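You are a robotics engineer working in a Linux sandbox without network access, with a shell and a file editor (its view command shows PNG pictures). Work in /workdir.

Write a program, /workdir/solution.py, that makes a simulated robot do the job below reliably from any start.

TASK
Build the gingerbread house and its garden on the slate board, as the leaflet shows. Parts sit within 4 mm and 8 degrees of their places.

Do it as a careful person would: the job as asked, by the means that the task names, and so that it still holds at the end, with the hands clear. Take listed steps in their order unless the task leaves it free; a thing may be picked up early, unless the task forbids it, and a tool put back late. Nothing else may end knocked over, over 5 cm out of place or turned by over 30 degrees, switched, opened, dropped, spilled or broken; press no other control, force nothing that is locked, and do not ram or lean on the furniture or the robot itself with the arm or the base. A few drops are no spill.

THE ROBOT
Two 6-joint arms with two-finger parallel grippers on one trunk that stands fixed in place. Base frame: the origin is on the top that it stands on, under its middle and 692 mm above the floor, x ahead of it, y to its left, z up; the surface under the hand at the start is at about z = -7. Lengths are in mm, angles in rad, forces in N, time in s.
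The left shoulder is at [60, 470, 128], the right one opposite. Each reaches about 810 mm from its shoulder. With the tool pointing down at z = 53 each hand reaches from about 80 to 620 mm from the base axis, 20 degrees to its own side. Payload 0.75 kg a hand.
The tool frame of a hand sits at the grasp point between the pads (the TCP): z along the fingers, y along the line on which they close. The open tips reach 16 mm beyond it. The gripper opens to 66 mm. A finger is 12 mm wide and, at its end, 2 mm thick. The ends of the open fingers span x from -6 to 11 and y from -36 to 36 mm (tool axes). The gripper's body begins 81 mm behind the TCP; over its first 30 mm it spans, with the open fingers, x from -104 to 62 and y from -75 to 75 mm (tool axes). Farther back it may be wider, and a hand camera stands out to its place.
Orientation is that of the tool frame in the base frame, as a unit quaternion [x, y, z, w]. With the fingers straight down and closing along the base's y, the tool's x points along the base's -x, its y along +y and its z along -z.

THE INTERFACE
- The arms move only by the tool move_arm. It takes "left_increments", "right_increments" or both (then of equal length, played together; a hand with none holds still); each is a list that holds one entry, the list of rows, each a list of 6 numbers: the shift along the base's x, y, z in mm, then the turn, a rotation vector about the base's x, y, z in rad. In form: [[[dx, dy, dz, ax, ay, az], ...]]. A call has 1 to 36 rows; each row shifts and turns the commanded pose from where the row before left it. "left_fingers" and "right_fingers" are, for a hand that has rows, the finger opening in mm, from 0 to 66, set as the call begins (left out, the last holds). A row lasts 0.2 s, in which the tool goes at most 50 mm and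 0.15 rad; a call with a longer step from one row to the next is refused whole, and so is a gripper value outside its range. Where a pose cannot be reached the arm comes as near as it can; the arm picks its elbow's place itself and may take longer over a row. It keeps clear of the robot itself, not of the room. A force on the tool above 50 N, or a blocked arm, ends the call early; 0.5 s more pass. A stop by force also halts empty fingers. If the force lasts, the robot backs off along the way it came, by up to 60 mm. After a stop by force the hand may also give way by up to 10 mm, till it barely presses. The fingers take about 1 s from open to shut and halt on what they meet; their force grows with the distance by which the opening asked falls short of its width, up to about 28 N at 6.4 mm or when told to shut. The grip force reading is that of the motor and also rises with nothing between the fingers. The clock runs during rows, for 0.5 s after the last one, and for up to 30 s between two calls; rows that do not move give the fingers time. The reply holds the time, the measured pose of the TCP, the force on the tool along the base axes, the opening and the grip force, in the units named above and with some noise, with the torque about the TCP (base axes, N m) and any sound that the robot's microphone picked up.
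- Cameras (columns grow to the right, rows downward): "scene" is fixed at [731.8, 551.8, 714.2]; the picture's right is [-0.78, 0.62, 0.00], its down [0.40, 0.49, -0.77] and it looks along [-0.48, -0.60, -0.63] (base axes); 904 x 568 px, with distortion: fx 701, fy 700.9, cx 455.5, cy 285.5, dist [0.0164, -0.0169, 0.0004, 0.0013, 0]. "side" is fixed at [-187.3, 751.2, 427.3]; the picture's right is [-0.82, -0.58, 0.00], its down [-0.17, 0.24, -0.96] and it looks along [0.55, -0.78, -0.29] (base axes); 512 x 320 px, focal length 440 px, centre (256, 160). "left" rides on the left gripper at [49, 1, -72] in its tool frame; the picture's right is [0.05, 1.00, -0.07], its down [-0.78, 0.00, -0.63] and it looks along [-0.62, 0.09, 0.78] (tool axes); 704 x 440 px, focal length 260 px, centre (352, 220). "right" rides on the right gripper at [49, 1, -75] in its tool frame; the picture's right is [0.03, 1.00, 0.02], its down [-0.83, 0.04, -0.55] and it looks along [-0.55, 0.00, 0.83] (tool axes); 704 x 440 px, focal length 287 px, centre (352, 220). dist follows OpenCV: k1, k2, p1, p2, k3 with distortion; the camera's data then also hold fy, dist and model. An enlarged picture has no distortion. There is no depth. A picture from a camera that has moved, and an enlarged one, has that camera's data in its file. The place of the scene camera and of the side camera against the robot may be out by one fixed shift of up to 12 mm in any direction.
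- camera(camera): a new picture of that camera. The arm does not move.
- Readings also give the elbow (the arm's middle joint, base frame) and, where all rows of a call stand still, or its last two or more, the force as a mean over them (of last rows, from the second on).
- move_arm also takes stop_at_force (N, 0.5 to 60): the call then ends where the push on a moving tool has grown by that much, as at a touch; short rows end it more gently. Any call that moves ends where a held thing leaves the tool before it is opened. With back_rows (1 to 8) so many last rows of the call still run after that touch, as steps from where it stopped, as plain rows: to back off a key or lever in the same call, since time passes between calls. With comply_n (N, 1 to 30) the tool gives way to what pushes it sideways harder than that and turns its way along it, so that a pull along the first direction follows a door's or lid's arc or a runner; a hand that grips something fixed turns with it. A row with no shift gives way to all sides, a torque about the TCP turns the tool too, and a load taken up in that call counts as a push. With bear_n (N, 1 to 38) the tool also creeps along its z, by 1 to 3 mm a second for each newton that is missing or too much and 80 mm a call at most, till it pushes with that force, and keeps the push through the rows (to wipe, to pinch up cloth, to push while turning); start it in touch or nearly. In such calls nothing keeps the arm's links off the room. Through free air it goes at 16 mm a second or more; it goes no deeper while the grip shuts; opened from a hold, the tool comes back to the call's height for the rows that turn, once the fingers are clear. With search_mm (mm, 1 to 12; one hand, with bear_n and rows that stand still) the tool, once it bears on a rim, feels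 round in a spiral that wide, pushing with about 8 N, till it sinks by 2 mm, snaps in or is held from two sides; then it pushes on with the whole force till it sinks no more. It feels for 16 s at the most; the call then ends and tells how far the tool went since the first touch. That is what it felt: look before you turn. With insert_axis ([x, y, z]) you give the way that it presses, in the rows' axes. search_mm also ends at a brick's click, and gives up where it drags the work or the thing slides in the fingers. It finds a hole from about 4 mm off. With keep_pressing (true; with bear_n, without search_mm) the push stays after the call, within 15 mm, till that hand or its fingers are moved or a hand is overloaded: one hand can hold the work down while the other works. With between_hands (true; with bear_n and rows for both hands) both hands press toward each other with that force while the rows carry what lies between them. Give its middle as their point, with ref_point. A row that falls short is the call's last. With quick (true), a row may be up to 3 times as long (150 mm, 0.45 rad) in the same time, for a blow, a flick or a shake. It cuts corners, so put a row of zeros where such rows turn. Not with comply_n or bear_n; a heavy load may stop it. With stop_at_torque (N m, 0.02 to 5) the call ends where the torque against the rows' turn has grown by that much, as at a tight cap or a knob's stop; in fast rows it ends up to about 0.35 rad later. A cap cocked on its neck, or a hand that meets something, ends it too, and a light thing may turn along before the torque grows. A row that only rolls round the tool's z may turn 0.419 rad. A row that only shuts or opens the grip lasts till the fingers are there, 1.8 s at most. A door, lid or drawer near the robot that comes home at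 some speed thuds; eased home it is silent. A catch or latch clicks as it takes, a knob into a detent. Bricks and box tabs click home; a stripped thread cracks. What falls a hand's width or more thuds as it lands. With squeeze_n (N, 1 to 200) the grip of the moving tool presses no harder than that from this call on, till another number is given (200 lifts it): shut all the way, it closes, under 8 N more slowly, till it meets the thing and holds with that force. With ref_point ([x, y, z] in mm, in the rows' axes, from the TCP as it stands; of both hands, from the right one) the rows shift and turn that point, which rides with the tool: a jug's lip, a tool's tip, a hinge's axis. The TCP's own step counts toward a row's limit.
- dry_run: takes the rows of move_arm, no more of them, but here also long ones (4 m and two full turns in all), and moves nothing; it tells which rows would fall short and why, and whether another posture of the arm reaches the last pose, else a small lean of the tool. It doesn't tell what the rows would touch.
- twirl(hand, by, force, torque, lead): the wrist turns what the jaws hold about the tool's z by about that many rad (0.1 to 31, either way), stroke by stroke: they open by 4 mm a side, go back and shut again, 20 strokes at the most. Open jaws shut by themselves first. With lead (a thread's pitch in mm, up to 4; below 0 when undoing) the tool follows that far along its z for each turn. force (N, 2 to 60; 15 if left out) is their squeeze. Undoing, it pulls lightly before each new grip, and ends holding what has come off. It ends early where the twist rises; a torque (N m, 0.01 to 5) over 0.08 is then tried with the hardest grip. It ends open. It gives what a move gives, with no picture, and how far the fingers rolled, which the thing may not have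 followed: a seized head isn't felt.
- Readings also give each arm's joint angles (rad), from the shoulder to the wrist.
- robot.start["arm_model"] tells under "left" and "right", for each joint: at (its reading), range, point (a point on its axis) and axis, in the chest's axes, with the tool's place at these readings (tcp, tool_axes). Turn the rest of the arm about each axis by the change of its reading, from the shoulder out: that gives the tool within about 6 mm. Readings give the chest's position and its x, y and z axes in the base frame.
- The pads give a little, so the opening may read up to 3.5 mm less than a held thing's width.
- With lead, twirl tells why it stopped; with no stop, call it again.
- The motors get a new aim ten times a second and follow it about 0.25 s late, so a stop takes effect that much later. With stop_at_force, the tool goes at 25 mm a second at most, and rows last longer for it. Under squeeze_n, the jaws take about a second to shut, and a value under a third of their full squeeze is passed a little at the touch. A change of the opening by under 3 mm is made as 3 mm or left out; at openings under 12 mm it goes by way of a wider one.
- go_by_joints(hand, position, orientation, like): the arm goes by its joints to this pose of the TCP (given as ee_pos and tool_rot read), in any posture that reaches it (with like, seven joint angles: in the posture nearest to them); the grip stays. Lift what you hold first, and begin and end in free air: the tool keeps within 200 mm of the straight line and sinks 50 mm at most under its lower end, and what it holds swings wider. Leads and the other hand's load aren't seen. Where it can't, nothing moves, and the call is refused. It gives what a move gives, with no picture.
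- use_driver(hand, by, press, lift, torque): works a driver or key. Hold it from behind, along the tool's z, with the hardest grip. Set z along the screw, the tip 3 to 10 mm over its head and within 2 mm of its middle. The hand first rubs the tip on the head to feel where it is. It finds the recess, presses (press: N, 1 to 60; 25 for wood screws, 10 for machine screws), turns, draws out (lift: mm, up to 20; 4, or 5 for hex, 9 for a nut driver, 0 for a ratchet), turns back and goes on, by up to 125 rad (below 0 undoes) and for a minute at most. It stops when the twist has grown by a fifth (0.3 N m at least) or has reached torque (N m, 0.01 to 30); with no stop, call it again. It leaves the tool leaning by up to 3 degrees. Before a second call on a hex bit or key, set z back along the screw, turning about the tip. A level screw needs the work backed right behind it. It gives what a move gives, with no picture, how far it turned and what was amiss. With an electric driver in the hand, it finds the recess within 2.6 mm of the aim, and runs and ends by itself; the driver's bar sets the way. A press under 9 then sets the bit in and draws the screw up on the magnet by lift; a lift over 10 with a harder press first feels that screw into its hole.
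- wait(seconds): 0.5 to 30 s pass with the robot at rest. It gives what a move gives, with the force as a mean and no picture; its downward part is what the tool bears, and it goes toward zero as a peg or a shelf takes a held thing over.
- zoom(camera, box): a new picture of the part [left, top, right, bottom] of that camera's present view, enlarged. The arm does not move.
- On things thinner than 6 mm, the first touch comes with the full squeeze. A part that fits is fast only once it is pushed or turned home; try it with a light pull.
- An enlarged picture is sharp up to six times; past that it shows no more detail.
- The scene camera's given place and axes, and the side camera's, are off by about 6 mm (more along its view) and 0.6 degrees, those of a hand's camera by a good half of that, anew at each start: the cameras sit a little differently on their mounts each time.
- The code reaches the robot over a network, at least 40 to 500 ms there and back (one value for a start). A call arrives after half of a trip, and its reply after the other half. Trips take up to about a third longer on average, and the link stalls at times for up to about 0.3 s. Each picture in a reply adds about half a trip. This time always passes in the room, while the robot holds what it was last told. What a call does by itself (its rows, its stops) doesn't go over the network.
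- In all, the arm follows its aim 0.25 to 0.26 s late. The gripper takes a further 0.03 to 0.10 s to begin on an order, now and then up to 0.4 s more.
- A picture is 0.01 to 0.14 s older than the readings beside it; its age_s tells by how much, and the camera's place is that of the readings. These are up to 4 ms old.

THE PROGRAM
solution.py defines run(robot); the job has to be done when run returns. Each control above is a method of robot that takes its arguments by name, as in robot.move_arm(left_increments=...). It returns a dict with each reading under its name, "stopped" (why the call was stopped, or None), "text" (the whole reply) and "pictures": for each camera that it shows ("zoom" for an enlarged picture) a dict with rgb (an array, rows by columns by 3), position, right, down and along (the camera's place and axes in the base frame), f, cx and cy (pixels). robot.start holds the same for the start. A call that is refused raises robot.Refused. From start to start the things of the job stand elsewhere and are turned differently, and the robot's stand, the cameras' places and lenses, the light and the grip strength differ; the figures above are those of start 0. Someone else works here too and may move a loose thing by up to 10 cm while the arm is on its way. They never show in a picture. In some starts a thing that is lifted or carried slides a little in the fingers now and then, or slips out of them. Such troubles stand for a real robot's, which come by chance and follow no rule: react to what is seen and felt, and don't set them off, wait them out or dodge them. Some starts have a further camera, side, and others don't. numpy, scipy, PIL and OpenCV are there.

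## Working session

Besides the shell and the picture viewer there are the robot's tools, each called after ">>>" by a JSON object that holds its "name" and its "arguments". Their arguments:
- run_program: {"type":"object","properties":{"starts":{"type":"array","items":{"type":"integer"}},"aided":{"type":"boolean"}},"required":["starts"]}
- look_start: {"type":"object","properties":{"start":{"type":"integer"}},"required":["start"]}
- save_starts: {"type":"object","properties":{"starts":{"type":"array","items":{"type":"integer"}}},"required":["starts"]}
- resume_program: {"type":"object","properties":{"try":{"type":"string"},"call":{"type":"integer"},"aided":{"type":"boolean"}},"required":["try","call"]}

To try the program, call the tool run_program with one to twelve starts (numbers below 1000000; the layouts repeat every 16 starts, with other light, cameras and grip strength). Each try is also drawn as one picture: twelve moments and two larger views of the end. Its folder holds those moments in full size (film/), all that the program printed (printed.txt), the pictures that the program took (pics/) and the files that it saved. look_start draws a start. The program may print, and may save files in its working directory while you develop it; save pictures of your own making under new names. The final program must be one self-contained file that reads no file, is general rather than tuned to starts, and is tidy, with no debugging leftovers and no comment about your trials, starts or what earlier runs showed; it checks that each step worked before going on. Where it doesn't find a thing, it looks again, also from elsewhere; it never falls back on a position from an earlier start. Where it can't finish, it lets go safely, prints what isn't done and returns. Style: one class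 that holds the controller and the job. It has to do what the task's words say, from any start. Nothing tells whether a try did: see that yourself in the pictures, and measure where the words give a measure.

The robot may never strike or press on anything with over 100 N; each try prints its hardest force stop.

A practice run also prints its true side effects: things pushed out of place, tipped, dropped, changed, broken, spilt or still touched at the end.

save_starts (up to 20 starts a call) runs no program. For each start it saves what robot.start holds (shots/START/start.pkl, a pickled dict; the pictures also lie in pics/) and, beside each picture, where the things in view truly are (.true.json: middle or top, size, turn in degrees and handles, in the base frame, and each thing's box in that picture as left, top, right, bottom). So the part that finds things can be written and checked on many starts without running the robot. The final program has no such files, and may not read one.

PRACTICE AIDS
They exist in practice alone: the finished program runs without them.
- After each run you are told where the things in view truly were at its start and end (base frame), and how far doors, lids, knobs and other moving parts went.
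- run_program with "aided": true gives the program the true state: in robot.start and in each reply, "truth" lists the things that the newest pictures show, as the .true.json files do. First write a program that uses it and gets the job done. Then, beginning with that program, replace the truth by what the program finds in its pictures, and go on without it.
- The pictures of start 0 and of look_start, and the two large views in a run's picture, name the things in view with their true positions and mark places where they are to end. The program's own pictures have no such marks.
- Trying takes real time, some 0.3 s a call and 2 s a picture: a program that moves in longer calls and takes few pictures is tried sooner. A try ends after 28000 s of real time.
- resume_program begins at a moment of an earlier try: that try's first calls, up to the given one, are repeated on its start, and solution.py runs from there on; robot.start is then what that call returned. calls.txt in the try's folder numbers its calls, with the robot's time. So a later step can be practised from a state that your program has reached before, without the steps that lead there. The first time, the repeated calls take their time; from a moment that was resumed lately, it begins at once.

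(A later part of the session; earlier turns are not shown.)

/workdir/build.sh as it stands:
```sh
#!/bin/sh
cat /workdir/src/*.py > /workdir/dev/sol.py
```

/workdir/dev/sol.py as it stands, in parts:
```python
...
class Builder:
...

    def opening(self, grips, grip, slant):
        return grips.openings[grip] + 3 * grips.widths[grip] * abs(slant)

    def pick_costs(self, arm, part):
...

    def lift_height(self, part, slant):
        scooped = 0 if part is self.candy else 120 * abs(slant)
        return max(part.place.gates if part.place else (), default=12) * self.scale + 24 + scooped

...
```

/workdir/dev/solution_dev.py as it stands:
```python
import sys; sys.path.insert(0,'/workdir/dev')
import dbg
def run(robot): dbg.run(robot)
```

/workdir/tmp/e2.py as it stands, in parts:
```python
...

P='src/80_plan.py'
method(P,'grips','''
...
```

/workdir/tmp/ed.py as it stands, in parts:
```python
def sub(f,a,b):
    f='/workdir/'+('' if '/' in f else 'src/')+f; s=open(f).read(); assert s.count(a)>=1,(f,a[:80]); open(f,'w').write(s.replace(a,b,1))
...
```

```bash
cd /workdir && cat src/90_job.py
```

```text
    # ----------------------------------------------------------------------------------------- the job

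    def grasp(self, arm, part, grip, slant):
        """Takes hold of the part, where it is or from the other hand."""
        grips, giver, holder = self.grips(part.shape), part.arm, part.on
        opening, lift = self.opening(grips, grip, slant), shift(self.lift_height(part, slant) * Z)

        def tool_at(back):
            return self.slanted(part, grips.poses[grip], slant) @ shift(-back * Z)

        def expect_room():
            q = self.joints_for(arm, np.array([tool_at(STANDOFF), tool_at(0)]))
            room = self.clearance(arm, q, finger_balls(opening), [part], alone=True).min()
            if room < -1.5 or (giver and self.apart_from_holder(part)[grip] < 2):
                raise RuntimeError("the %s has shifted, and left no room for the grip" % part.kind)

        if not self.examine(arm, self.outline_points(part), self.pose(part)[:3, 1], [[part]]):
            if not giver:
                self.lose(part)
            raise RuntimeError("the %s is not where it was" % part.kind)
        expect_room()
        self.set_fingers(arm, opening)
        self.approach(arm, [tool_at(STANDOFF), tool_at(0), lift @ tool_at(0)], meeting=bool(giver))
        self.look([arm.name], self.outline_points(part), part)
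        company = [holder] + self.riders(holder) if holder else []
        if part.missed or not (self.seen(part) or self.seen(*company)) or self.miss(arm, tool_at(STANDOFF)) > 25:
            raise RuntimeError("the %s has been moved" % part.kind)
        expect_room()
        self.steer(arm, tool_at(STANDOFF - 10))
        self.settle(arm, tool_at(STANDOFF - 12), (4, 2, 6))
        if part is self.candy or grips.edgewise[grip]:
            self.steer(arm, tool_at(12))
            self.settle(arm, tool_at(8), (2, 1.2, 1.5))
            if not self.lower(arm, tool_at, 6, -4.5 * grips.edgewise[grip]):
                self.steer(arm, self.tool(arm) @ shift(-Z), True)
        else:
            self.steer(arm, tool_at(8))
            self.settle(arm, tool_at(0), (2, 0.8, 1.5))
            if self.miss(arm, tool_at(0)) > 5:
                raise RuntimeError("the fingers did not get round the %s" % part.kind)
        self.set_fingers(arm, 0)
        if not -4 < arm.gap - grips.widths[grip] < 2 + 27 * abs(slant):
            self.withdraw(arm, part)
            raise RuntimeError("the fingers missed the %s" % part.kind)
        lifted = lift @ self.tool(arm)
        self.note_held(arm, part, grip, SLIPPED if slant else IN_HAND)
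        if giver:
            self.withdraw(giver, part)
        else:
            self.steer(arm, shift(6 * Z) @ self.tool(arm), True)
            self.steer(arm, lifted)
        if holder:
            self.loosen(holder.index, 3 * NUDGED)
        if arm.gap < EMPTY:
            raise RuntimeError("the %s did not come along" % part.kind)

    def note_held(self, arm, part, grip, play):
        """The fingers have squared the part up between them, and left it as it was in their plane."""
        grips = self.grips(part.shape)
        pads, spot = self.tool(arm) @ shift(PAD), grips.poses[grip] @ shift(PAD)
        slip = step_between(np.eye(4), inverse(pads) @ self.pose(part) @ spot)
        pose = pads @ twist(slip * (1, 0, 1, 0, 1, 0)) @ inverse(spot)
        self.put(part, pose, FALLEN if grips.edgewise[grip] else play, arm=arm, pivot=(inverse(pose) @ pads)[:3, 3])

    def note_placed(self, part, place):
        self.put(part, self.site(place), place.play, on=place.on)
        part.place, part.astray = place, False

    def miss(self, arm, tool):
        return length(step_between(self.tool(arm), tool)[:3])

    def withdraw(self, arm, part):
        self.set_fingers(arm, min(arm.gap + 8.5, WIDE))
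        start = self.tool(arm)
        for back in (8, STANDOFF):
            self.steer(arm, self.retreat(start, back, part.place))

    def set_down(self, arm, place, end):
        """Guides the held part into its place by sight, lets go of it there and looks how it sits."""
        part, watcher = arm.held, self.other(arm)
        groups = [[part], [place.on] + self.riders(place.on)] if place.on else [[part]]
        gates = [gate * self.scale - end[2, 3] for gate in place.gates] or [4]

        def tool_at(level):
            return shift(level * Z) @ self.site(place) @ end @ inverse(self.pose(part)) @ self.tool(arm)

        def height():
            return self.middle(part)[2] - carry(self.site(place) @ end, part.shape.middle * self.scale)[2]

        def scene():
            points = self.outline_points(part)
            return np.r_[points, carry(self.site(place) @ inverse(self.pose(part)), points)]

        def expect_at(level, leeway):
            if self.miss(arm, tool_at(level)) > leeway or joint_room(self.joints_for(arm, tool_at(0))) < -0.05:
                raise RuntimeError("the %s is not over its place" % part.kind)

        def check():
            self.loosen(part.index, IN_HAND[0] / 3)
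            self.look(self.cameras, scene())
            if not all(self.seen(*group) for group in groups):
                raise RuntimeError("the %s or its place has moved" % part.kind)
            expect_at(height(), 15)

        def passes(gate):
            if not self.lower(arm, tool_at, gate + 1, max(gate - 6, 1)):
                return False
            if gate > gates[-1]:
                check()
            return height() < gate - 1.5

        stages = [tool_at(level) for level in (gates[0] + 26, gates[0] / 2, 0)]
        arm.claim = self.approach(arm, stages + [self.retreat(stages[-1], STANDOFF, place)])
        if watcher.held:
            check()
        elif not self.examine(watcher, scene(), self.site(place)[:3, 1], groups, self.cameras):
            self.surveyed = self.seen(*groups[-1])
            raise RuntimeError("the %s and its place were not both seen" % part.kind)
        arm.claim = arm.claim[:0]
        expect_at(gates[0] + 26, 25)
        room = self.clearance(arm, self.joints_for(arm, tool_at(0)[None]), finger_balls(arm.gap), alone=True)
        if room < self.least_room(place) - 1:
            raise RuntimeError("the %s sits so in the fingers that they have no room at its place" % part.kind)
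        self.steer(arm, tool_at(gates[0] + 17))
        self.steer(arm, tool_at(gates[0] + 10))
        for gate, floor in zip(gates, [gate + 8 for gate in gates[1:]] + [3]):
            for attempt in range(4):
                self.steer(arm, tool_at(gate + 4), gate < gates[0])
                check()
                if (attempt or gate == gates[0]) and among(place, self.places) and self.doubtful():
                    raise RuntimeError("a part that was in its place has shifted")
                self.settle(arm, tool_at(gate + 3), (1.5, 1, 2.5), gate < gates[0])
                expect_at(height(), 6)
                if passes(gate) or not place.gates:
                    break
                for thing in groups[-1]:
                    self.loosen(thing.index, thing.play[0] / 2 * self.seen(thing))
            else:
                raise RuntimeError("the %s did not go in" % part.kind)
            if gate - 8 > floor and not self.lower(arm, tool_at, gate - 6, floor, 2.5):
                raise RuntimeError("the %s stuck" % part.kind)
        for _ in range(3):
            self.lower(arm, tool_at, height(), 0)
            check()
            if height() < 1.5:
                break
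        if height() > 3.5:
            raise RuntimeError("the %s did not go all the way down" % part.kind)
        self.note_placed(part, place)
        self.withdraw(arm, part)
        self.loosen(groups[-1][0].index, NUDGED)
        self.look(self.cameras, scene(), part)
        if self.in_place(part) and (part.shown < 40 or part.matched < 0.6):
            self.confirm(part)

    def carry_out(self, plan):
        """Takes a part from hand to hand and to its place. A grip that gives trouble is less liked from then on."""
        part, grips = plan.part, self.grips(plan.part.shape)
        try:
            for arm, grip, slant in plan.chain:
                if part.arm is self.other(arm):
                    self.travel(part.arm, self.meeting(part.arm, grips.poses[grip]))
                if part.arm is not arm:
                    self.grasp(arm, part, grip, slant)
            self.set_down(arm, plan.place, plan.end)
        except RuntimeError:
            grips.costs[grip] += 0.4
            raise

    def open_places(self):
        filled = [part.place for part in self.parts if self.in_place(part)]
        return [place for place in self.places if not among(place, filled)]

    def due_places(self):
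        """The open places of the leaflet's first step that isn't done."""
        waiting = self.open_places()
        return [place for place in waiting if place.step == waiting[0].step]

    def bare_spots(self, part):
        """Poses of the part on the bare table, the nearest first."""
        spots = twist(self.random.uniform((120, -480, 0, 0, 0, -np.pi), (480, 480, 0, 0, 0, np.pi), (300, 6)))
        spots = [spot for spot in shift(self.table * Z) @ spots
                 if self.room_at(carry(spot, part.shape.rim[:, :3])).min() > 45 and self.gap_around(part, spot) > 35]
        return sorted(spots, key=lambda spot: length(spot[:3, 3] - self.middle(part)))

    def places_aside(self, part):
        """Where the part can be put out of the way: its slot in the rack, or for the candy the bare table."""
        if part is not self.candy:
            return [part.slot]
        return [Record(kind="table", on=None, pose=spot, gates=(), play=LYING) for spot in self.bare_spots(part)[:4]]

    def candy_hinders(self, place):
        """Whether the candy stick lies at another part's place, or takes up a hand when that place is due."""
        if place.kind == self.candy.kind or not self.knows(self.candy):
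            return False
        points = carry(inverse(self.site(place)), self.outline_points(self.candy))
        return bool(self.candy.arm) or shape_distance(self.shapes[place.kind], points).min() < 20

    def wanted_moves(self):
        """Lists of (place, part) to choose the next move from, the most urgent list first."""
        due = self.due_places()
        if any(self.candy_hinders(place) for place in due):
            yield [(place, self.candy) for place in self.places_aside(self.candy)]
        free = [part for part in self.parts if self.knows(part) and not self.in_place(part)]
        moves = [(place, part) for place in due for part in free if place.kind == part.kind]
        yield [(place, part) for place, part in moves if part.place is place]
        moves = [(place, part) for place, part in moves if not among(place, [other.place for other in free])]
        yield [(place, part) for place, part in moves if not part.on]
        yield [(place, part) for part in free if part.arm for place in self.places_aside(part)]
        yield moves

    def next_plan(self):
        for moves in self.wanted_moves():
            for self.room in self.rooms:
                plan = min((self.plan(*move) for move in moves), key=lambda plan: plan.cost, default=None)
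                if plan and np.isfinite(plan.cost):
                    return plan
        return None

    def way_out(self, part):
        """The shift along what a flat part lies on, after which it can best be taken and doesn't tip; or None."""
        start, ring, best = self.pose(part), carry(turn(2, np.arange(12) * np.pi / 6), X), (np.inf, None)
        for way in np.concatenate([ring * reach for reach in (25, 40, 55, 75, 100)]):
            self.put(part, shift(way) @ start, FALLEN, pivot=part.pivot)
            drop = min(self.distances(base, self.middle(part) + 18 * ring).max() for base in self.racks + [self.board])
            if drop < THICK and self.gap_around(part, shift(way + 3 * Z) @ start) > 0:
                cost = min(self.pick_costs(arm, part).min() for arm in self.arms) + length(way) / 200
                best = min(best, (cost, way), key=lambda entry: entry[0])
        self.put(part, start, FALLEN, pivot=part.pivot)
        return best[1]

    def draw_out(self, part):
        """Sets the shut fingertips on a part that lies too flat to be taken, and draws it on till an edge juts out."""
        way = self.way_out(part)
        if way is None:
            return
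        heading, lean, roll = self.random.uniform((-np.pi, 0, -np.pi), (np.pi, 0.5, np.pi), (200, 3)).T
        tools = shift(self.middle(part)) @ turn(2, heading) @ turn(1, np.pi - lean) @ turn(2, roll) @ shift(-TIP)
        stages = shift([6 * Z, STANDOFF * Z, way + 6 * Z, way + STANDOFF * Z])[:, None] @ tools
        costs = np.array([self.strain(arm, stages, finger_balls(0)) + lean for arm in self.arms])
        side, choice = np.unravel_index(costs.argmin(), costs.shape)
        arm, tool = self.arms[side], tools[choice]
        if np.isfinite(costs.min()):
            self.approach(arm, stages[[1, 0, 2], choice])
            self.set_fingers(arm, 0)
            self.steer(arm, shift(10 * Z) @ tool)
            self.lower(arm, lambda level: shift(level * Z) @ tool, 10, 0)
            self.lose(part)
            for share in np.linspace(0, 1, int(length(way) / 10) + 2)[1:]:
                self.steer(arm, shift(share * way) @ tool, True)
            self.steer(arm, shift(STANDOFF * Z) @ self.tool(arm), True)

    def get_unstuck(self):
        """With no move in sight: puts down what is held or draws out what lies flat, and calls for a new survey."""
        kinds, holding = [place.kind for place in self.due_places()], [arm for arm in self.arms if arm.held]
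        loose = [part for part in self.parts[:-1] if self.knows(part) and part.kind in kinds and not part.on]
        self.room, self.surveyed = self.rooms[1], False
        if holding:
            self.let_go(holding[0])
        elif loose:
            self.draw_out(loose[0])
        raise RuntimeError("no %s could be got at" % kinds[0])

    def back_off(self):
        """Takes both hands clear of whatever they are at, and notes a part that has left the fingers."""
        for arm in self.arms:
            arm.claim = arm.claim[:0]
            if arm.held:
                self.set_fingers(arm, 0)
                if arm.gap < EMPTY:
                    self.lose(arm.held)
                else:
                    self.note_held(arm, arm.held, self.hold_on(arm.held)[1], SLIPPED)
            if not arm.held and arm.gap < OPENING - 5:
                self.set_fingers(arm, OPENING)
        for arm in sorted(self.arms, key=lambda arm: bool(arm.held)) if self.rooms else ():
            start, least = self.tool(arm), min(self.clearance(arm, arm.q[None])[0], 0) - 4
            for way in (6, 20, 45, 70, 95, 120):
                goal = shift(way * Z) @ start if arm.held else start @ shift(-way * Z)
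                q = self.joints_for(arm, goal)
                here, there = self.clearance(arm, np.array([arm.q, q]))
                if here > 12 or there < least or joint_room(q) < -0.05:
                    break
                self.steer(arm, goal, way < 10)

    def advance(self):
        """Looks again at whatever is in doubt, and then makes the next move."""
        if not self.surveyed or (self.knows(self.candy) and self.candy.missed and not self.candy.on):
            self.survey()
        for part in self.doubtful():
            self.confirm(part)
        if self.open_places():
            plan, self.reviewed = self.next_plan(), False
            if plan:
                self.carry_out(plan)
            else:
                self.get_unstuck()
        elif not self.reviewed:
            self.review()

    def attempt(self, action, *arguments):
        """Runs the action, and tells whether it went without trouble."""
        try:
            action(*arguments)
        except (RuntimeError, ValueError, self.robot.Refused) as trouble:
            print("Trouble: %s" % trouble)
            return False
        return True

    def build(self):
        """Works through the leaflet. After a trouble it backs off, after several in a row it also takes the hands
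        away, and it goes on from what it then finds."""
        streak, patience = 0, PATIENCE
        for _ in range(60):
            ready = not streak or self.attempt(self.back_off)
            if ready and streak > 1:
                self.park()
            streak = 0 if ready and self.attempt(self.advance) else streak + 1
            if streak:
                patience -= 1 if self.surveyed else 3
            if patience <= 0 or (self.reviewed and not self.open_places() and not self.doubtful()):
                break
        if streak:
            self.attempt(self.back_off)

    def put_aside(self, arm):
        """Sets the held part down out of the way, by sight."""
        plan = min((self.plan(place, arm.held) for place in self.places_aside(arm.held)), key=lambda plan: plan.cost)
        if np.isfinite(plan.cost):
            self.carry_out(plan)

    def let_go(self, arm):
        """Sets the held part down on the bare table, by touch."""
        part = arm.held
        tools = np.array(self.bare_spots(part)) @ inverse(self.pose(part)) @ self.tool(arm)
        tool = tools[self.strain(arm, np.array([tools, shift(40 * Z) @ tools]), finger_balls(OPENING)).argmin()]
        self.approach(arm, [shift(40 * Z) @ tool, tool])
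        self.lower(arm, lambda level: shift(level * Z) @ tool, 40, 0)
        self.lose(part)
        self.withdraw(arm, part)

    def park(self):
        """Takes the hands up and away, by the wariest map that leaves them a way."""
        room = self.room
        for arm in self.arms:
            home = self.joints_for(arm, shift((260, 330 * arm.side, 310)) @ turn(1, np.pi))
            for self.room in self.rooms:
                if self.attempt(self.travel, arm, home, *self.high_postures(arm, 6)):
                    break
        self.room = room

    def finish(self):
        """Puts down whatever is still held, takes the hands clear of the work and tells what isn't done."""
        for action, arm in itertools.product((self.put_aside, self.let_go), self.arms):
            if arm.held and not self.attempt(action, arm):
                self.attempt(self.back_off)
        self.park()
        missing = [place.kind for place in self.open_places()]
        print("Not done: " + ", ".join(missing) if missing else "All parts are in their places.")


def run(robot):
    builder = Builder(robot)
    builder.build()
    builder.finish()
```

```bash
cd /workdir/tmp && cat ed.py && cat > e1.py <<'EOF'
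from ed import *
sub('80_plan.py', '''    def opening(self, grips, grip, slant):
''', '''    def opening(self, grips, grip, slant):
        """The fingers open wider round a part that they meet at a slant."""
''')
sub('80_plan.py', '''    def lift_height(self, part, slant):
''', '''    def lift_height(self, part, slant):
        """How far a part is lifted to be clear of its slots, and of the ground when it is tipped up."""
''')
EOF
python3 e1.py && cd .. && ./build.sh && cp dev/sol.py solution.py && python3 -m pyflakes solution.py; awk 'length>120' solution.py | wc -l; free -m; df -h /workdir | tail -1; cat dev/solution_dev.py
```

```text
def sub(f,a,b):
    f='/workdir/'+('' if '/' in f else 'src/')+f; s=open(f).read(); assert s.count(a)>=1,(f,a[:80]); open(f,'w').write(s.replace(a,b,1))
def method(f,name,new):
    """replace (or delete) a whole def"""
    import re
    f='/workdir/'+('' if '/' in f else 'src/')+f; s=open(f).read(); m=re.search(r'^( *)def '+name+r'\(',s,re.M); assert m,name
    ind=len(m.group(1)); e=re.compile(r'\n+ {0,%d}[^ \n]'%ind).search(s,m.end()); end=e.start() if e else len(s.rstrip('\n'))
    open(f,'w').write(s[:m.start()]+new.strip('\n')+s[end:] if new else s[:m.start()].rstrip('\n')+s[end:])
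0
               total        used        free      shared  buff/cache   available
Mem:            3983         380        3225          13         645        3603
Swap:              0           0           0
/dev/vda        252G   13G   70G  15% /
import sys; sys.path.insert(0,'/workdir/dev')
import dbg
def run(robot): dbg.run(robot)
python3.13: No module named pyflakes
```

>>> {"name": "run_program", "arguments": {"starts": [192,193,194,195,196,197,198,199,200,201]}}

```text
start 192: the program ran to its end; ended at 841 s after 769 calls; force stops 0; side effects: none; picture: runs/048_start192/film.png
truly, at the start (base frame, mm): slate board middle [302.0, -55.0, 2.0], turned -90.0 degrees; gingerbread side wall middle [154.0, 290.0, 45.0], turned 91.0 degrees; gingerbread side wall middle [278.0, 291.0, 45.0], turned -89.0 degrees; gingerbread gable middle [237.0, 291.0, 71.0], turned 91.0 degrees; gingerbread gable middle [361.0, 292.0, 71.0], turned 91.0 degrees; gingerbread lower tree half middle [415.0, -312.0, 47.0], turned 96.0 degrees; gingerbread lower tree half middle [454.0, -309.0, 47.0], turned -84.0 degrees; gingerbread upper tree half middle [339.0, -320.0, 47.0], turned 96.0 degrees; gingerbread upper tree half middle [377.0, -316.0, 47.0], turned -84.0 degrees; gingerbread fence middle [223.0, -331.0, 26.0], turned 96.0 degrees; gingerbread fence middle [262.0, -327.0, 26.0], turned 96.0 degrees; gingerbread toadstool middle [300.0, -324.0, 29.0], turned 96.0 degrees; gingerbread roof panel middle [195.0, 290.0, 49.0], turned 91.0 degrees; gingerbread roof panel middle [319.0, 292.0, 49.0], turned -89.0 degrees; candy stick middle [177.0, -188.0, 8.0], turned -159.0 degrees; coconut milk tin middle [478.0, 174.0, 43.0], turned -137.0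 degrees
truly, at the end (base frame, mm): slate board middle [302.0, -55.0, 2.0], turned -90.0 degrees; gingerbread side wall middle [341.0, -9.0, 41.0], turned -1.0 degrees; gingerbread side wall middle [341.0, -101.0, 41.0], turned 0.0 degrees; gingerbread gable middle [391.0, -55.0, 68.0], turned 90.0 degrees; gingerbread gable middle [291.0, -54.0, 68.0], turned 90.0 degrees; gingerbread lower tree half middle [252.0, 52.0, 43.0], turned 90.0 degrees; gingerbread lower tree half middle [251.0, -160.0, 43.0], turned 90.0 degrees; gingerbread upper tree half middle [252.0, 52.0, 43.0], turned 180.0 degrees; gingerbread upper tree half middle [251.0, -160.0, 43.0], turned 180.0 degrees; gingerbread fence middle [199.0, 12.0, 22.0], turned -90.0 degrees; gingerbread fence middle [197.0, -119.0, 22.0], turned 90.0 degrees; gingerbread toadstool middle [243.0, -13.0, 25.0], turned 89.0 degrees; gingerbread roof panel middle [339.0, -22.0, 104.0], turned 0.0 degrees; gingerbread roof panel middle [339.0, -88.0, 104.0], turned 0.0 degrees; candy stick middle [342.0, -55.0, 139.0], turned 0.0 degrees; wide biscuit rack middle [257.0, 291.0, 6.0], turned -89.0 degrees
All parts are in their places.

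start 193: the program ran to its end; ended at 882 s after 787 calls; force stops 0; side effects: none; picture: runs/048_start193/film.png
truly, at the start (base frame, mm): slate board middle [323.0, 74.0, 3.0], turned -96.0 degrees; gingerbread side wall middle [269.0, 426.0, 49.0], turned 109.0 degrees; gingerbread side wall middle [312.0, 440.0, 49.0], turned 109.0 degrees; gingerbread gable middle [439.0, 483.0, 78.0], turned 109.0 degrees; gingerbread gable middle [482.0, 497.0, 78.0], turned 109.0 degrees; gingerbread lower tree half middle [304.0, -214.0, 51.0], turned 94.0 degrees; gingerbread lower tree half middle [387.0, -208.0, 51.0], turned -86.0 degrees; gingerbread upper tree half middle [346.0, -211.0, 51.0], turned -86.0 degrees; gingerbread upper tree half middle [429.0, -205.0, 51.0], turned 94.0 degrees; gingerbread fence middle [179.0, -223.0, 28.0], turned 94.0 degrees; gingerbread fence middle [221.0, -220.0, 28.0], turned 94.0 degrees; gingerbread toadstool middle [262.0, -217.0, 32.0], turned 94.0 degrees; gingerbread roof panel middle [354.0, 454.0, 53.0], turned 109.0 degrees; gingerbread roof panel middle [397.0, 468.0, 53.0], turned 109.0 degrees; candy stick middle [358.0, -346.0, -1.0], turned 20.0 degrees; wide biscuit rack middle [376.0, 461.0, 7.0], turned -71.0 degrees
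truly, at the end (base frame, mm): slate board middle [323.0, 74.0, 3.0], turned -96.0 degrees; gingerbread side wall middle [369.0, 120.0, 45.0], turned -6.0 degrees; gingerbread side wall middle [359.0, 20.0, 45.0], turned -6.0 degrees; gingerbread gable middle [309.0, 77.0, 74.0], turned 84.0 degrees; gingerbread gable middle [418.0, 65.0, 74.0], turned -96.0 degrees; gingerbread lower tree half middle [257.0, -34.0, 47.0], turned 84.0 degrees; gingerbread lower tree half middle [280.0, 194.0, 47.0], turned -95.0 degrees; gingerbread upper tree half middle [280.0, 193.0, 47.0], turned -5.0 degrees; gingerbread upper tree half middle [257.0, -33.0, 47.0], turned -6.0 degrees; gingerbread fence middle [219.0, 156.0, 24.0], turned 84.0 degrees; gingerbread fence middle [204.0, 15.0, 24.0], turned 84.0 degrees; gingerbread toadstool middle [262.0, 125.0, 28.0], turned 84.0 degrees; gingerbread roof panel middle [362.0, 35.0, 113.0], turned 174.0 degrees; gingerbread roof panel middle [368.0, 106.0, 113.0], turned 174.0 degrees; candy stick middle [364.0, 71.0, 151.0], turned -6.0 degrees; stick rest middle [340.0, -295.0, 5.0], turned -84.0 degrees
All parts are in their places.

start 194: the program ran to its end; ended at 830 s after 757 calls; force stops 0; side effects: none; picture: runs/048_start194/film.png
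truly, at the start (base frame, mm): slate board middle [335.0, -97.0, 2.0], turned 159.0 degrees; gingerbread side wall middle [262.0, -391.0, 46.0], turned 92.0 degrees; gingerbread side wall middle [304.0, -389.0, 46.0], turned 91.0 degrees; gingerbread gable middle [346.0, -388.0, 73.0], turned 92.0 degrees; gingerbread gable middle [430.0, -385.0, 73.0], turned 92.0 degrees; gingerbread lower tree half middle [423.0, 180.0, 48.0], turned 103.0 degrees; gingerbread lower tree half middle [538.0, 205.0, 48.0], turned -77.0 degrees; gingerbread upper tree half middle [461.0, 188.0, 48.0], turned 103.0 degrees; gingerbread upper tree half middle [500.0, 197.0, 48.0], turned -77.0 degrees; gingerbread fence middle [308.0, 154.0, 26.0], turned 103.0 degrees; gingerbread fence middle [346.0, 163.0, 26.0], turned 103.0 degrees; gingerbread toadstool middle [385.0, 171.0, 30.0], turned 103.0 degrees; gingerbread roof panel middle [473.0, -384.0, 50.0], turned 92.0 degrees; gingerbread roof panel middle [388.0, -386.0, 50.0], turned 92.0 degrees; candy stick middle [64.0, -285.0, -1.0], turned 176.0 degrees; narrow biscuit rack middle [423.0, 180.0, 7.0], turned -77.0 degrees
truly, at the end (base frame, mm): slate board middle [334.0, -94.0, 2.0], turned 159.0 degrees; gingerbread side wall middle [365.0, -147.0, 42.0], turned -111.0 degrees; gingerbread side wall middle [277.0, -114.0, 42.0], turned -111.0 degrees; gingerbread gable middle [339.0, -83.0, 69.0], turned 159.0 degrees; gingerbread gable middle [303.0, -178.0, 69.0], turned -21.0 degrees; gingerbread lower tree half middle [252.0, -9.0, 44.0], turned 159.0 degrees; gingerbread lower tree half middle [453.0, -85.0, 44.0], turned -21.0 degrees; gingerbread upper tree half middle [252.0, -9.0, 44.0], turned 68.0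 degrees; gingerbread upper tree half middle [452.0, -86.0, 44.0], turned -111.0 degrees; gingerbread fence middle [310.0, 27.0, 22.0], turned 159.0 degrees; gingerbread fence middle [434.0, -19.0, 22.0], turned -21.0 degrees; gingerbread toadstool middle [394.0, -52.0, 26.0], turned 159.0 degrees; gingerbread roof panel middle [352.0, -143.0, 106.0], turned 69.0 degrees; gingerbread roof panel middle [289.0, -119.0, 106.0], turned -111.0 degrees; candy stick middle [321.0, -130.0, 142.0], turned -111.0 degrees; wide biscuit rack middle [366.0, -387.0, 7.0], turned -88.0 degrees
All parts are in their places.

start 195: the program ran to its end; ended at 852 s after 726 calls; force stops 0; side effects: none; picture: runs/048_start195/film.png
truly, at the start (base frame, mm): slate board middle [232.0, -8.0, 9.0], turned 91.0 degrees; gingerbread side wall middle [158.0, 234.0, 53.0], turned 117.0 degrees; gingerbread side wall middle [196.0, 253.0, 53.0], turned 117.0 degrees; gingerbread gable middle [308.0, 311.0, 80.0], turned 117.0 degrees; gingerbread gable middle [346.0, 330.0, 80.0], turned 117.0 degrees; gingerbread lower tree half middle [333.0, -259.0, 55.0], turned 96.0 degrees; gingerbread lower tree half middle [450.0, -246.0, 55.0], turned 96.0 degrees; gingerbread upper tree half middle [411.0, -250.0, 55.0], turned 96.0 degrees; gingerbread upper tree half middle [372.0, -255.0, 55.0], turned 96.0 degrees; gingerbread fence middle [216.0, -272.0, 33.0], turned 96.0 degrees; gingerbread fence middle [255.0, -268.0, 33.0], turned 96.0 degrees; gingerbread toadstool middle [294.0, -263.0, 36.0], turned 96.0 degrees; gingerbread roof panel middle [233.0, 272.0, 57.0], turned 117.0 degrees; gingerbread roof panel middle [271.0, 292.0, 57.0], turned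 117.0 degrees; candy stick middle [278.0, -420.0, 6.0], turned 8.0 degrees; gherkins jar middle [482.0, 69.0, 66.0], turned -136.0 degrees
truly, at the end (base frame, mm): slate board middle [233.0, -8.0, 9.0], turned 91.0 degrees; gingerbread side wall middle [192.0, 38.0, 49.0], turned 2.0 degrees; gingerbread side wall middle [194.0, -56.0, 49.0], turned 2.0 degrees; gingerbread gable middle [244.0, -8.0, 76.0], turned 92.0 degrees; gingerbread gable middle [142.0, -11.0, 76.0], turned 92.0 degrees; gingerbread lower tree half middle [280.0, 101.0, 51.0], turned 91.0 degrees; gingerbread lower tree half middle [286.0, -115.0, 51.0], turned 91.0 degrees; gingerbread upper tree half middle [280.0, 100.0, 51.0], turned 2.0 degrees; gingerbread upper tree half middle [286.0, -115.0, 51.0], turned -179.0 degrees; gingerbread fence middle [336.0, 62.0, 29.0], turned -88.0 degrees; gingerbread fence middle [340.0, -72.0, 29.0], turned -88.0 degrees; gingerbread toadstool middle [294.0, -47.0, 33.0], turned 92.0 degrees; gingerbread roof panel middle [192.0, 24.0, 113.0], turned 2.0 degrees; gingerbread roof panel middle [193.0, -43.0, 113.0], turned -178.0 degrees; candy stick middle [194.0, -9.0, 149.0], turned -178.0 degrees; wide biscuit rack middle [252.0, 282.0, 13.0], turned -63.0 degrees
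All parts are in their places.

start 196: the program ran to its end; ended at 724 s after 737 calls; force stops 0; side effects: none; picture: runs/048_start196/film.png
truly, at the start (base frame, mm): slate board middle [245.0, 96.0, 1.0], turned 98.0 degrees; gingerbread side wall middle [345.0, 401.0, 47.0], turned -73.0 degrees; gingerbread side wall middle [260.0, 376.0, 47.0], turned 107.0 degrees; gingerbread gable middle [387.0, 414.0, 75.0], turned 107.0 degrees; gingerbread gable middle [430.0, 426.0, 75.0], turned 107.0 degrees; gingerbread lower tree half middle [399.0, -222.0, 49.0], turned 89.0 degrees; gingerbread lower tree half middle [358.0, -221.0, 49.0], turned 89.0 degrees; gingerbread upper tree half middle [316.0, -220.0, 49.0], turned 89.0 degrees; gingerbread upper tree half middle [440.0, -222.0, 49.0], turned 89.0 degrees; gingerbread fence middle [193.0, -218.0, 26.0], turned 89.0 degrees; gingerbread fence middle [234.0, -219.0, 26.0], turned 89.0 degrees; gingerbread toadstool middle [275.0, -219.0, 30.0], turned 89.0 degrees; gingerbread roof panel middle [302.0, 388.0, 51.0], turned 107.0 degrees; gingerbread roof panel middle [217.0, 363.0, 51.0], turned -73.0 degrees; candy stick middle [216.0, -344.0, -3.0], turned -31.0 degrees; narrow biscuit rack middle [316.0, -220.0, 5.0], turned -91.0 degrees
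truly, at the end (base frame, mm): slate board middle [245.0, 96.0, 1.0], turned 98.0 degrees; gingerbread side wall middle [212.0, 42.0, 43.0], turned -172.0 degrees; gingerbread side wall middle [198.0, 140.0, 43.0], turned -172.0 degrees; gingerbread gable middle [151.0, 83.0, 71.0], turned 98.0 degrees; gingerbread gable middle [258.0, 98.0, 71.0], turned -82.0 degrees; gingerbread lower tree half middle [283.0, 216.0, 45.0], turned 98.0 degrees; gingerbread lower tree half middle [314.0, -10.0, 45.0], turned 98.0 degrees; gingerbread upper tree half middle [283.0, 216.0, 45.0], turned -172.0 degrees; gingerbread upper tree half middle [314.0, -10.0, 45.0], turned 7.0 degrees; gingerbread fence middle [346.0, 181.0, 22.0], turned 98.0 degrees; gingerbread fence middle [365.0, 42.0, 22.0], turned -82.0 degrees; gingerbread toadstool middle [315.0, 61.0, 26.0], turned 97.0 degrees; gingerbread roof panel middle [209.0, 56.0, 110.0], turned -172.0 degrees; gingerbread roof panel middle [201.0, 126.0, 110.0], turned -172.0 degrees; candy stick middle [206.0, 91.0, 148.0], turned -172.0 degrees; wide biscuit rack middle [323.0, 395.0, 5.0], turned -73.0 degrees
All parts are in their places.

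start 197: the program ran to its end; ended at 976 s after 767 calls; force stops 0; side effects: none; picture: runs/048_start197/film.png
truly, at the start (base frame, mm): slate board middle [301.0, -78.0, 4.0], turned -73.0 degrees; gingerbread side wall middle [129.0, 252.0, 48.0], turned 80.0 degrees; gingerbread side wall middle [170.0, 245.0, 48.0], turned 80.0 degrees; gingerbread gable middle [294.0, 223.0, 74.0], turned 80.0 degrees; gingerbread gable middle [335.0, 216.0, 74.0], turned 80.0 degrees; gingerbread lower tree half middle [350.0, -330.0, 50.0], turned 95.0 degrees; gingerbread lower tree half middle [466.0, -319.0, 50.0], turned -85.0 degrees; gingerbread upper tree half middle [428.0, -323.0, 50.0], turned 95.0 degrees; gingerbread upper tree half middle [389.0, -326.0, 50.0], turned -85.0 degrees; gingerbread fence middle [234.0, -340.0, 28.0], turned 95.0 degrees; gingerbread fence middle [273.0, -337.0, 28.0], turned 95.0 degrees; gingerbread toadstool middle [311.0, -316.0, 32.0], turned 95.0 degrees; gingerbread roof panel middle [211.0, 238.0, 52.0], turned 80.0 degrees; gingerbread roof panel middle [252.0, 231.0, 52.0], turned 80.0 degrees; candy stick middle [127.0, -272.0, 1.0], turned -8.0 degrees; narrow biscuit rack middle [350.0, -330.0, 9.0], turned -85.0 degrees
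truly, at the end (base frame, mm): slate board middle [301.0, -77.0, 4.0], turned -73.0 degrees; gingerbread side wall middle [325.0, -22.0, 44.0], turned 17.0 degrees; gingerbread side wall middle [352.0, -111.0, 44.0], turned 17.0 degrees; gingerbread gable middle [387.0, -52.0, 71.0], turned 107.0 degrees; gingerbread gable middle [290.0, -82.0, 71.0], turned 107.0 degrees; gingerbread lower tree half middle [284.0, -194.0, 46.0], turned 107.0 degrees; gingerbread lower tree half middle [221.0, 10.0, 46.0], turned -73.0 degrees; gingerbread upper tree half middle [284.0, -194.0, 46.0], turned 17.0 degrees; gingerbread upper tree half middle [221.0, 10.0, 46.0], turned 17.0 degrees; gingerbread fence middle [181.0, -44.0, 24.0], turned 107.0 degrees; gingerbread fence middle [220.0, -171.0, 24.0], turned 107.0 degrees; gingerbread toadstool middle [231.0, -55.0, 28.0], turned -73.0 degrees; gingerbread roof panel middle [327.0, -35.0, 108.0], turned 17.0 degrees; gingerbread roof panel middle [348.0, -99.0, 108.0], turned -163.0 degrees; candy stick middle [338.0, -67.0, 143.0], turned 17.0 degrees; hob cream bottle middle [381.0, -458.0, 110.0], turned 82.0 degrees
Trouble: the upper tree half sits so in the fingers that they have no room at its place
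Trouble: no view for the right hand
All parts are in their places.

start 198: the program ran to its end; ended at 938 s after 715 calls; force stops 0; side effects: none; picture: runs/048_start198/film.png
truly, at the start (base frame, mm): slate board middle [233.0, 16.0, -1.0], turned -87.0 degrees; gingerbread side wall middle [230.0, 277.0, 41.0], turned -82.0 degrees; gingerbread side wall middle [270.0, 283.0, 41.0], turned 98.0 degrees; gingerbread gable middle [310.0, 289.0, 67.0], turned 98.0 degrees; gingerbread gable middle [150.0, 266.0, 67.0], turned -82.0 degrees; gingerbread lower tree half middle [309.0, -231.0, 43.0], turned 99.0 degrees; gingerbread lower tree half middle [346.0, -224.0, 43.0], turned 99.0 degrees; gingerbread upper tree half middle [383.0, -218.0, 43.0], turned 99.0 degrees; gingerbread upper tree half middle [421.0, -212.0, 43.0], turned 99.0 degrees; gingerbread fence middle [198.0, -249.0, 22.0], turned 99.0 degrees; gingerbread fence middle [235.0, -243.0, 22.0], turned 99.0 degrees; gingerbread toadstool middle [272.0, -237.0, 25.0], turned 99.0 degrees; gingerbread roof panel middle [350.0, 294.0, 45.0], turned 98.0 degrees; gingerbread roof panel middle [190.0, 272.0, 45.0], turned 98.0 degrees; candy stick middle [306.0, -312.0, -4.0], turned -180.0 degrees; pepper mill middle [493.0, 177.0, 74.0], turned -29.0 degrees
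truly, at the end (base frame, mm): slate board middle [233.0, 16.0, -1.0], turned -87.0 degrees; gingerbread side wall middle [268.0, 63.0, 37.0], turned -177.0 degrees; gingerbread side wall middle [273.0, -27.0, 37.0], turned 3.0 degrees; gingerbread gable middle [222.0, 15.0, 63.0], turned 93.0 degrees; gingerbread gable middle [319.0, 21.0, 63.0], turned 93.0 degrees; gingerbread lower tree half middle [190.0, -90.0, 39.0], turned -87.0 degrees; gingerbread lower tree half middle [178.0, 116.0, 39.0], turned 93.0 degrees; gingerbread upper tree half middle [190.0, -89.0, 39.0], turned -178.0 degrees; gingerbread upper tree half middle [179.0, 116.0, 39.0], turned -177.0 degrees; gingerbread fence middle [135.0, -53.0, 18.0], turned 93.0 degrees; gingerbread fence middle [128.0, 74.0, 18.0], turned -87.0 degrees; gingerbread toadstool middle [173.0, 53.0, 22.0], turned 94.0 degrees; gingerbread roof panel middle [272.0, -14.0, 99.0], turned -177.0 degrees; gingerbread roof panel middle [269.0, 50.0, 99.0], turned 3.0 degrees; candy stick middle [270.0, 18.0, 133.0], turned 3.0 degrees; wide biscuit rack middle [250.0, 280.0, 3.0], turned -82.0 degrees
All parts are in their places.

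start 199: the program ran to its end; ended at 791 s after 750 calls; force stops 0; side effects: none; picture: runs/048_start199/film.png
truly, at the start (base frame, mm): slate board middle [298.0, -59.0, 5.0], turned 175.0 degrees; gingerbread side wall middle [273.0, 297.0, 48.0], turned 73.0 degrees; gingerbread side wall middle [390.0, 260.0, 48.0], turned 73.0 degrees; gingerbread gable middle [429.0, 248.0, 74.0], turned 73.0 degrees; gingerbread gable middle [468.0, 236.0, 74.0], turned 73.0 degrees; gingerbread lower tree half middle [450.0, -314.0, 50.0], turned 72.0 degrees; gingerbread lower tree half middle [413.0, -303.0, 50.0], turned 72.0 degrees; gingerbread upper tree half middle [377.0, -291.0, 50.0], turned 72.0 degrees; gingerbread upper tree half middle [486.0, -326.0, 50.0], turned 72.0 degrees; gingerbread fence middle [268.0, -257.0, 29.0], turned 72.0 degrees; gingerbread fence middle [304.0, -268.0, 29.0], turned 72.0 degrees; gingerbread toadstool middle [341.0, -280.0, 32.0], turned 72.0 degrees; gingerbread roof panel middle [351.0, 272.0, 52.0], turned 73.0 degrees; gingerbread roof panel middle [312.0, 285.0, 52.0], turned 73.0 degrees; candy stick middle [143.0, -289.0, 2.0], turned 31.0 degrees; wide biscuit rack middle [370.0, 266.0, 10.0], turned -107.0 degrees
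truly, at the end (base frame, mm): slate board middle [298.0, -59.0, 5.0], turned 175.0 degrees; gingerbread side wall middle [249.0, -93.0, 44.0], turned -95.0 degrees; gingerbread side wall middle [340.0, -100.0, 44.0], turned -95.0 degrees; gingerbread gable middle [299.0, -47.0, 70.0], turned -5.0 degrees; gingerbread gable middle [291.0, -145.0, 70.0], turned 175.0 degrees; gingerbread lower tree half middle [406.0, -18.0, 46.0], turned -5.0 degrees; gingerbread lower tree half middle [197.0, -1.0, 46.0], turned -5.0 degrees; gingerbread upper tree half middle [198.0, -1.0, 46.0], turned 86.0 degrees; gingerbread upper tree half middle [406.0, -19.0, 46.0], turned 85.0 degrees; gingerbread fence middle [242.0, 49.0, 25.0], turned 175.0 degrees; gingerbread fence middle [370.0, 38.0, 25.0], turned 175.0 degrees; gingerbread toadstool middle [343.0, -3.0, 28.0], turned -5.0 degrees; gingerbread roof panel middle [327.0, -99.0, 107.0], turned 85.0 degrees; gingerbread roof panel middle [262.0, -93.0, 107.0], turned -95.0 degrees; candy stick middle [295.0, -96.0, 141.0], turned 85.0 degrees; pepper mill middle [347.0, 458.0, 89.0], turned -110.0 degrees
Trouble: the upper tree half has been moved
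All parts are in their places.

start 200: the program ran to its end; ended at 1080 s after 753 calls; force stops 0; side effects: none; picture: runs/048_start200/film.png
truly, at the start (base frame, mm): slate board middle [431.0, 82.0, 1.0], turned -94.0 degrees; gingerbread side wall middle [370.0, 395.0, 47.0], turned -112.0 degrees; gingerbread side wall middle [329.0, 411.0, 47.0], turned -112.0 degrees; gingerbread gable middle [411.0, 379.0, 75.0], turned 68.0 degrees; gingerbread gable middle [452.0, 363.0, 75.0], turned 68.0 degrees; gingerbread lower tree half middle [453.0, -176.0, 49.0], turned -89.0 degrees; gingerbread lower tree half middle [412.0, -177.0, 49.0], turned 91.0 degrees; gingerbread upper tree half middle [371.0, -178.0, 49.0], turned -89.0 degrees; gingerbread upper tree half middle [494.0, -175.0, 49.0], turned 92.0 degrees; gingerbread fence middle [249.0, -181.0, 27.0], turned 91.0 degrees; gingerbread fence middle [290.0, -180.0, 27.0], turned 91.0 degrees; gingerbread toadstool middle [330.0, -179.0, 30.0], turned 91.0 degrees; gingerbread roof panel middle [288.0, 428.0, 51.0], turned -112.0 degrees; gingerbread roof panel middle [247.0, 444.0, 51.0], turned -112.0 degrees; candy stick middle [153.0, -81.0, -2.0], turned 71.0 degrees; narrow biscuit rack middle [371.0, -178.0, 6.0], turned -89.0 degrees
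truly, at the end (base frame, mm): slate board middle [432.0, 82.0, 1.0], turned -94.0 degrees; gingerbread side wall middle [470.0, 31.0, 43.0], turned 176.0 degrees; gingerbread side wall middle [476.0, 129.0, 43.0], turned -4.0 degrees; gingerbread gable middle [420.0, 84.0, 71.0], turned -94.0 degrees; gingerbread gable middle [526.0, 77.0, 71.0], turned 86.0 degrees; gingerbread lower tree half middle [386.0, 199.0, 45.0], turned 86.0 degrees; gingerbread lower tree half middle [372.0, -26.0, 45.0], turned 86.0 degrees; gingerbread upper tree half middle [372.0, -25.0, 45.0], turned 177.0 degrees; gingerbread upper tree half middle [386.0, 199.0, 45.0], turned 176.0 degrees; gingerbread fence middle [317.0, 20.0, 22.0], turned 86.0 degrees; gingerbread fence middle [326.0, 159.0, 22.0], turned 86.0 degrees; gingerbread toadstool middle [371.0, 129.0, 26.0], turned 87.0 degrees; gingerbread roof panel middle [470.0, 45.0, 110.0], turned -4.0 degrees; gingerbread roof panel middle [475.0, 115.0, 110.0], turned 176.0 degrees; candy stick middle [474.0, 80.0, 147.0], turned 176.0 degrees; stick rest middle [341.0, -349.0, 3.0], turned -82.0 degrees
All parts are in their places.

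start 201: the program ran to its end; ended at 777 s after 718 calls; force stops 0; side effects: none; picture: runs/048_start201/film.png
truly, at the start (base frame, mm): slate board middle [256.0, -51.0, 1.0], turned 162.0 degrees; gingerbread side wall middle [319.0, 283.0, 46.0], turned -87.0 degrees; gingerbread side wall middle [276.0, 281.0, 46.0], turned -87.0 degrees; gingerbread gable middle [362.0, 285.0, 73.0], turned 93.0 degrees; gingerbread gable middle [406.0, 287.0, 73.0], turned 93.0 degrees; gingerbread lower tree half middle [590.0, -303.0, 48.0], turned -84.0 degrees; gingerbread lower tree half middle [550.0, -308.0, 48.0], turned -84.0 degrees; gingerbread upper tree half middle [470.0, -316.0, 48.0], turned 96.0 degrees; gingerbread upper tree half middle [510.0, -312.0, 48.0], turned 96.0 degrees; gingerbread fence middle [349.0, -330.0, 26.0], turned 96.0 degrees; gingerbread fence middle [389.0, -325.0, 26.0], turned 96.0 degrees; gingerbread toadstool middle [429.0, -321.0, 29.0], turned 96.0 degrees; gingerbread roof panel middle [189.0, 278.0, 50.0], turned 93.0 degrees; gingerbread roof panel middle [232.0, 279.0, 50.0], turned 93.0 degrees; candy stick middle [296.0, -387.0, -3.0], turned 87.0 degrees; wide biscuit rack middle [297.0, 282.0, 5.0], turned -87.0 degrees
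truly, at the end (base frame, mm): slate board middle [256.0, -51.0, 1.0], turned 162.0 degrees; gingerbread side wall middle [289.0, -104.0, 42.0], turned 73.0 degrees; gingerbread side wall middle [197.0, -75.0, 42.0], turned 72.0 degrees; gingerbread gable middle [227.0, -139.0, 69.0], turned 163.0 degrees; gingerbread gable middle [258.0, -39.0, 69.0], turned 162.0 degrees; gingerbread lower tree half middle [377.0, -34.0, 44.0], turned 163.0 degrees; gingerbread lower tree half middle [165.0, 33.0, 44.0], turned -18.0 degrees; gingerbread upper tree half middle [165.0, 33.0, 44.0], turned 73.0 degrees; gingerbread upper tree half middle [378.0, -34.0, 44.0], turned -108.0 degrees; gingerbread fence middle [223.0, 73.0, 22.0], turned -17.0 degrees; gingerbread fence middle [354.0, 32.0, 22.0], turned 162.0 degrees; gingerbread toadstool middle [315.0, -4.0, 25.0], turned -17.0 degrees; gingerbread roof panel middle [210.0, -79.0, 108.0], turned -108.0 degrees; gingerbread roof panel middle [275.0, -100.0, 108.0], turned -108.0 degrees; candy stick middle [243.0, -88.0, 145.0], turned 72.0 degrees; wide biscuit rack middle [297.0, 282.0, 5.0], turned -87.0 degrees
All parts are in their places.
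```

```bash
cd /workdir && cp solution.py dev/sol_048.py && rm -rf dev/src_048 && cp -r src dev/src_048; ls runs/048_start192 runs/048_start192/film; ls runs/048_start192/pics | head -5; ls start0 start0/pics; cat start0/pics/000_scene*.json | head -c 3000
```

```text
runs/048_start192:
calls.txt
film
film.png
pics
printed.txt
solution.py

runs/048_start192/film:
00_0s.png
01_25s.png
02_80s.png
03_105s.png
04_154s.png
05_195s.png
06_278s.png
07_350s.png
08_482s.png
09_598s.png
10_776s.png
11_841s.png
000_left.json
000_left.png
000_right.json
000_right.png
000_scene.json
start0:
pics

start0/pics:
000_left.json
000_left.png
000_right.json
000_right.png
000_scene.json
000_scene.png
000_side.json
000_side.png
{"position": [731.8, 551.8, 714.2], "right": [-0.7812, 0.6243, 0.0], "down": [0.3953, 0.4946, -0.774], "along": [-0.4832, -0.6046, -0.6332], "f": 701.0, "cx": 455.5, "cy": 285.5, "fy": 700.9, "dist": [0.0164, -0.0169, 0.0004, 0.0013, 0], "model": "radial", "age_s": 0.073}
```

View /workdir/runs/048_start192/film.png

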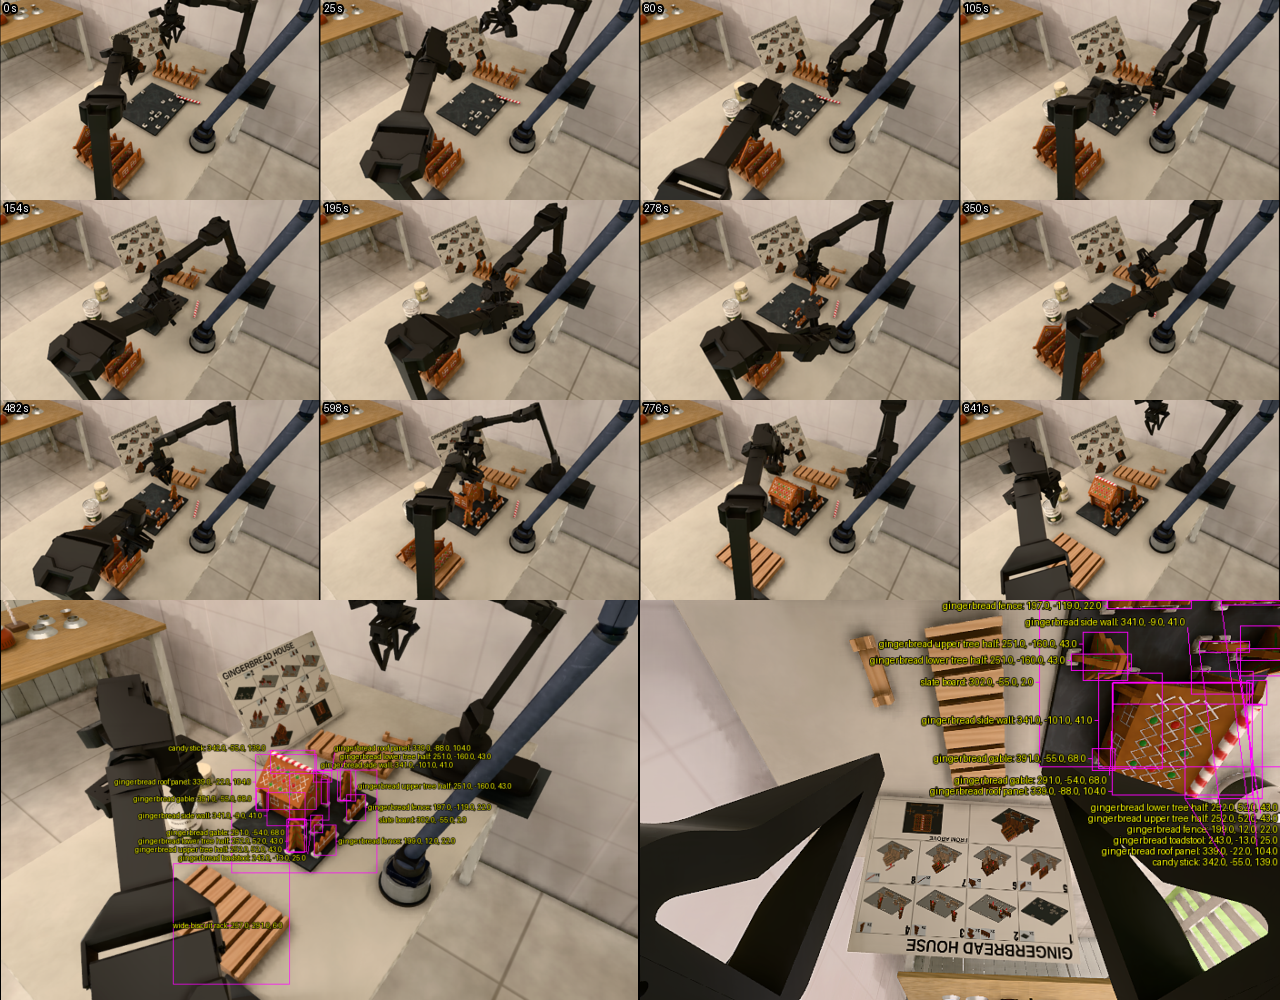

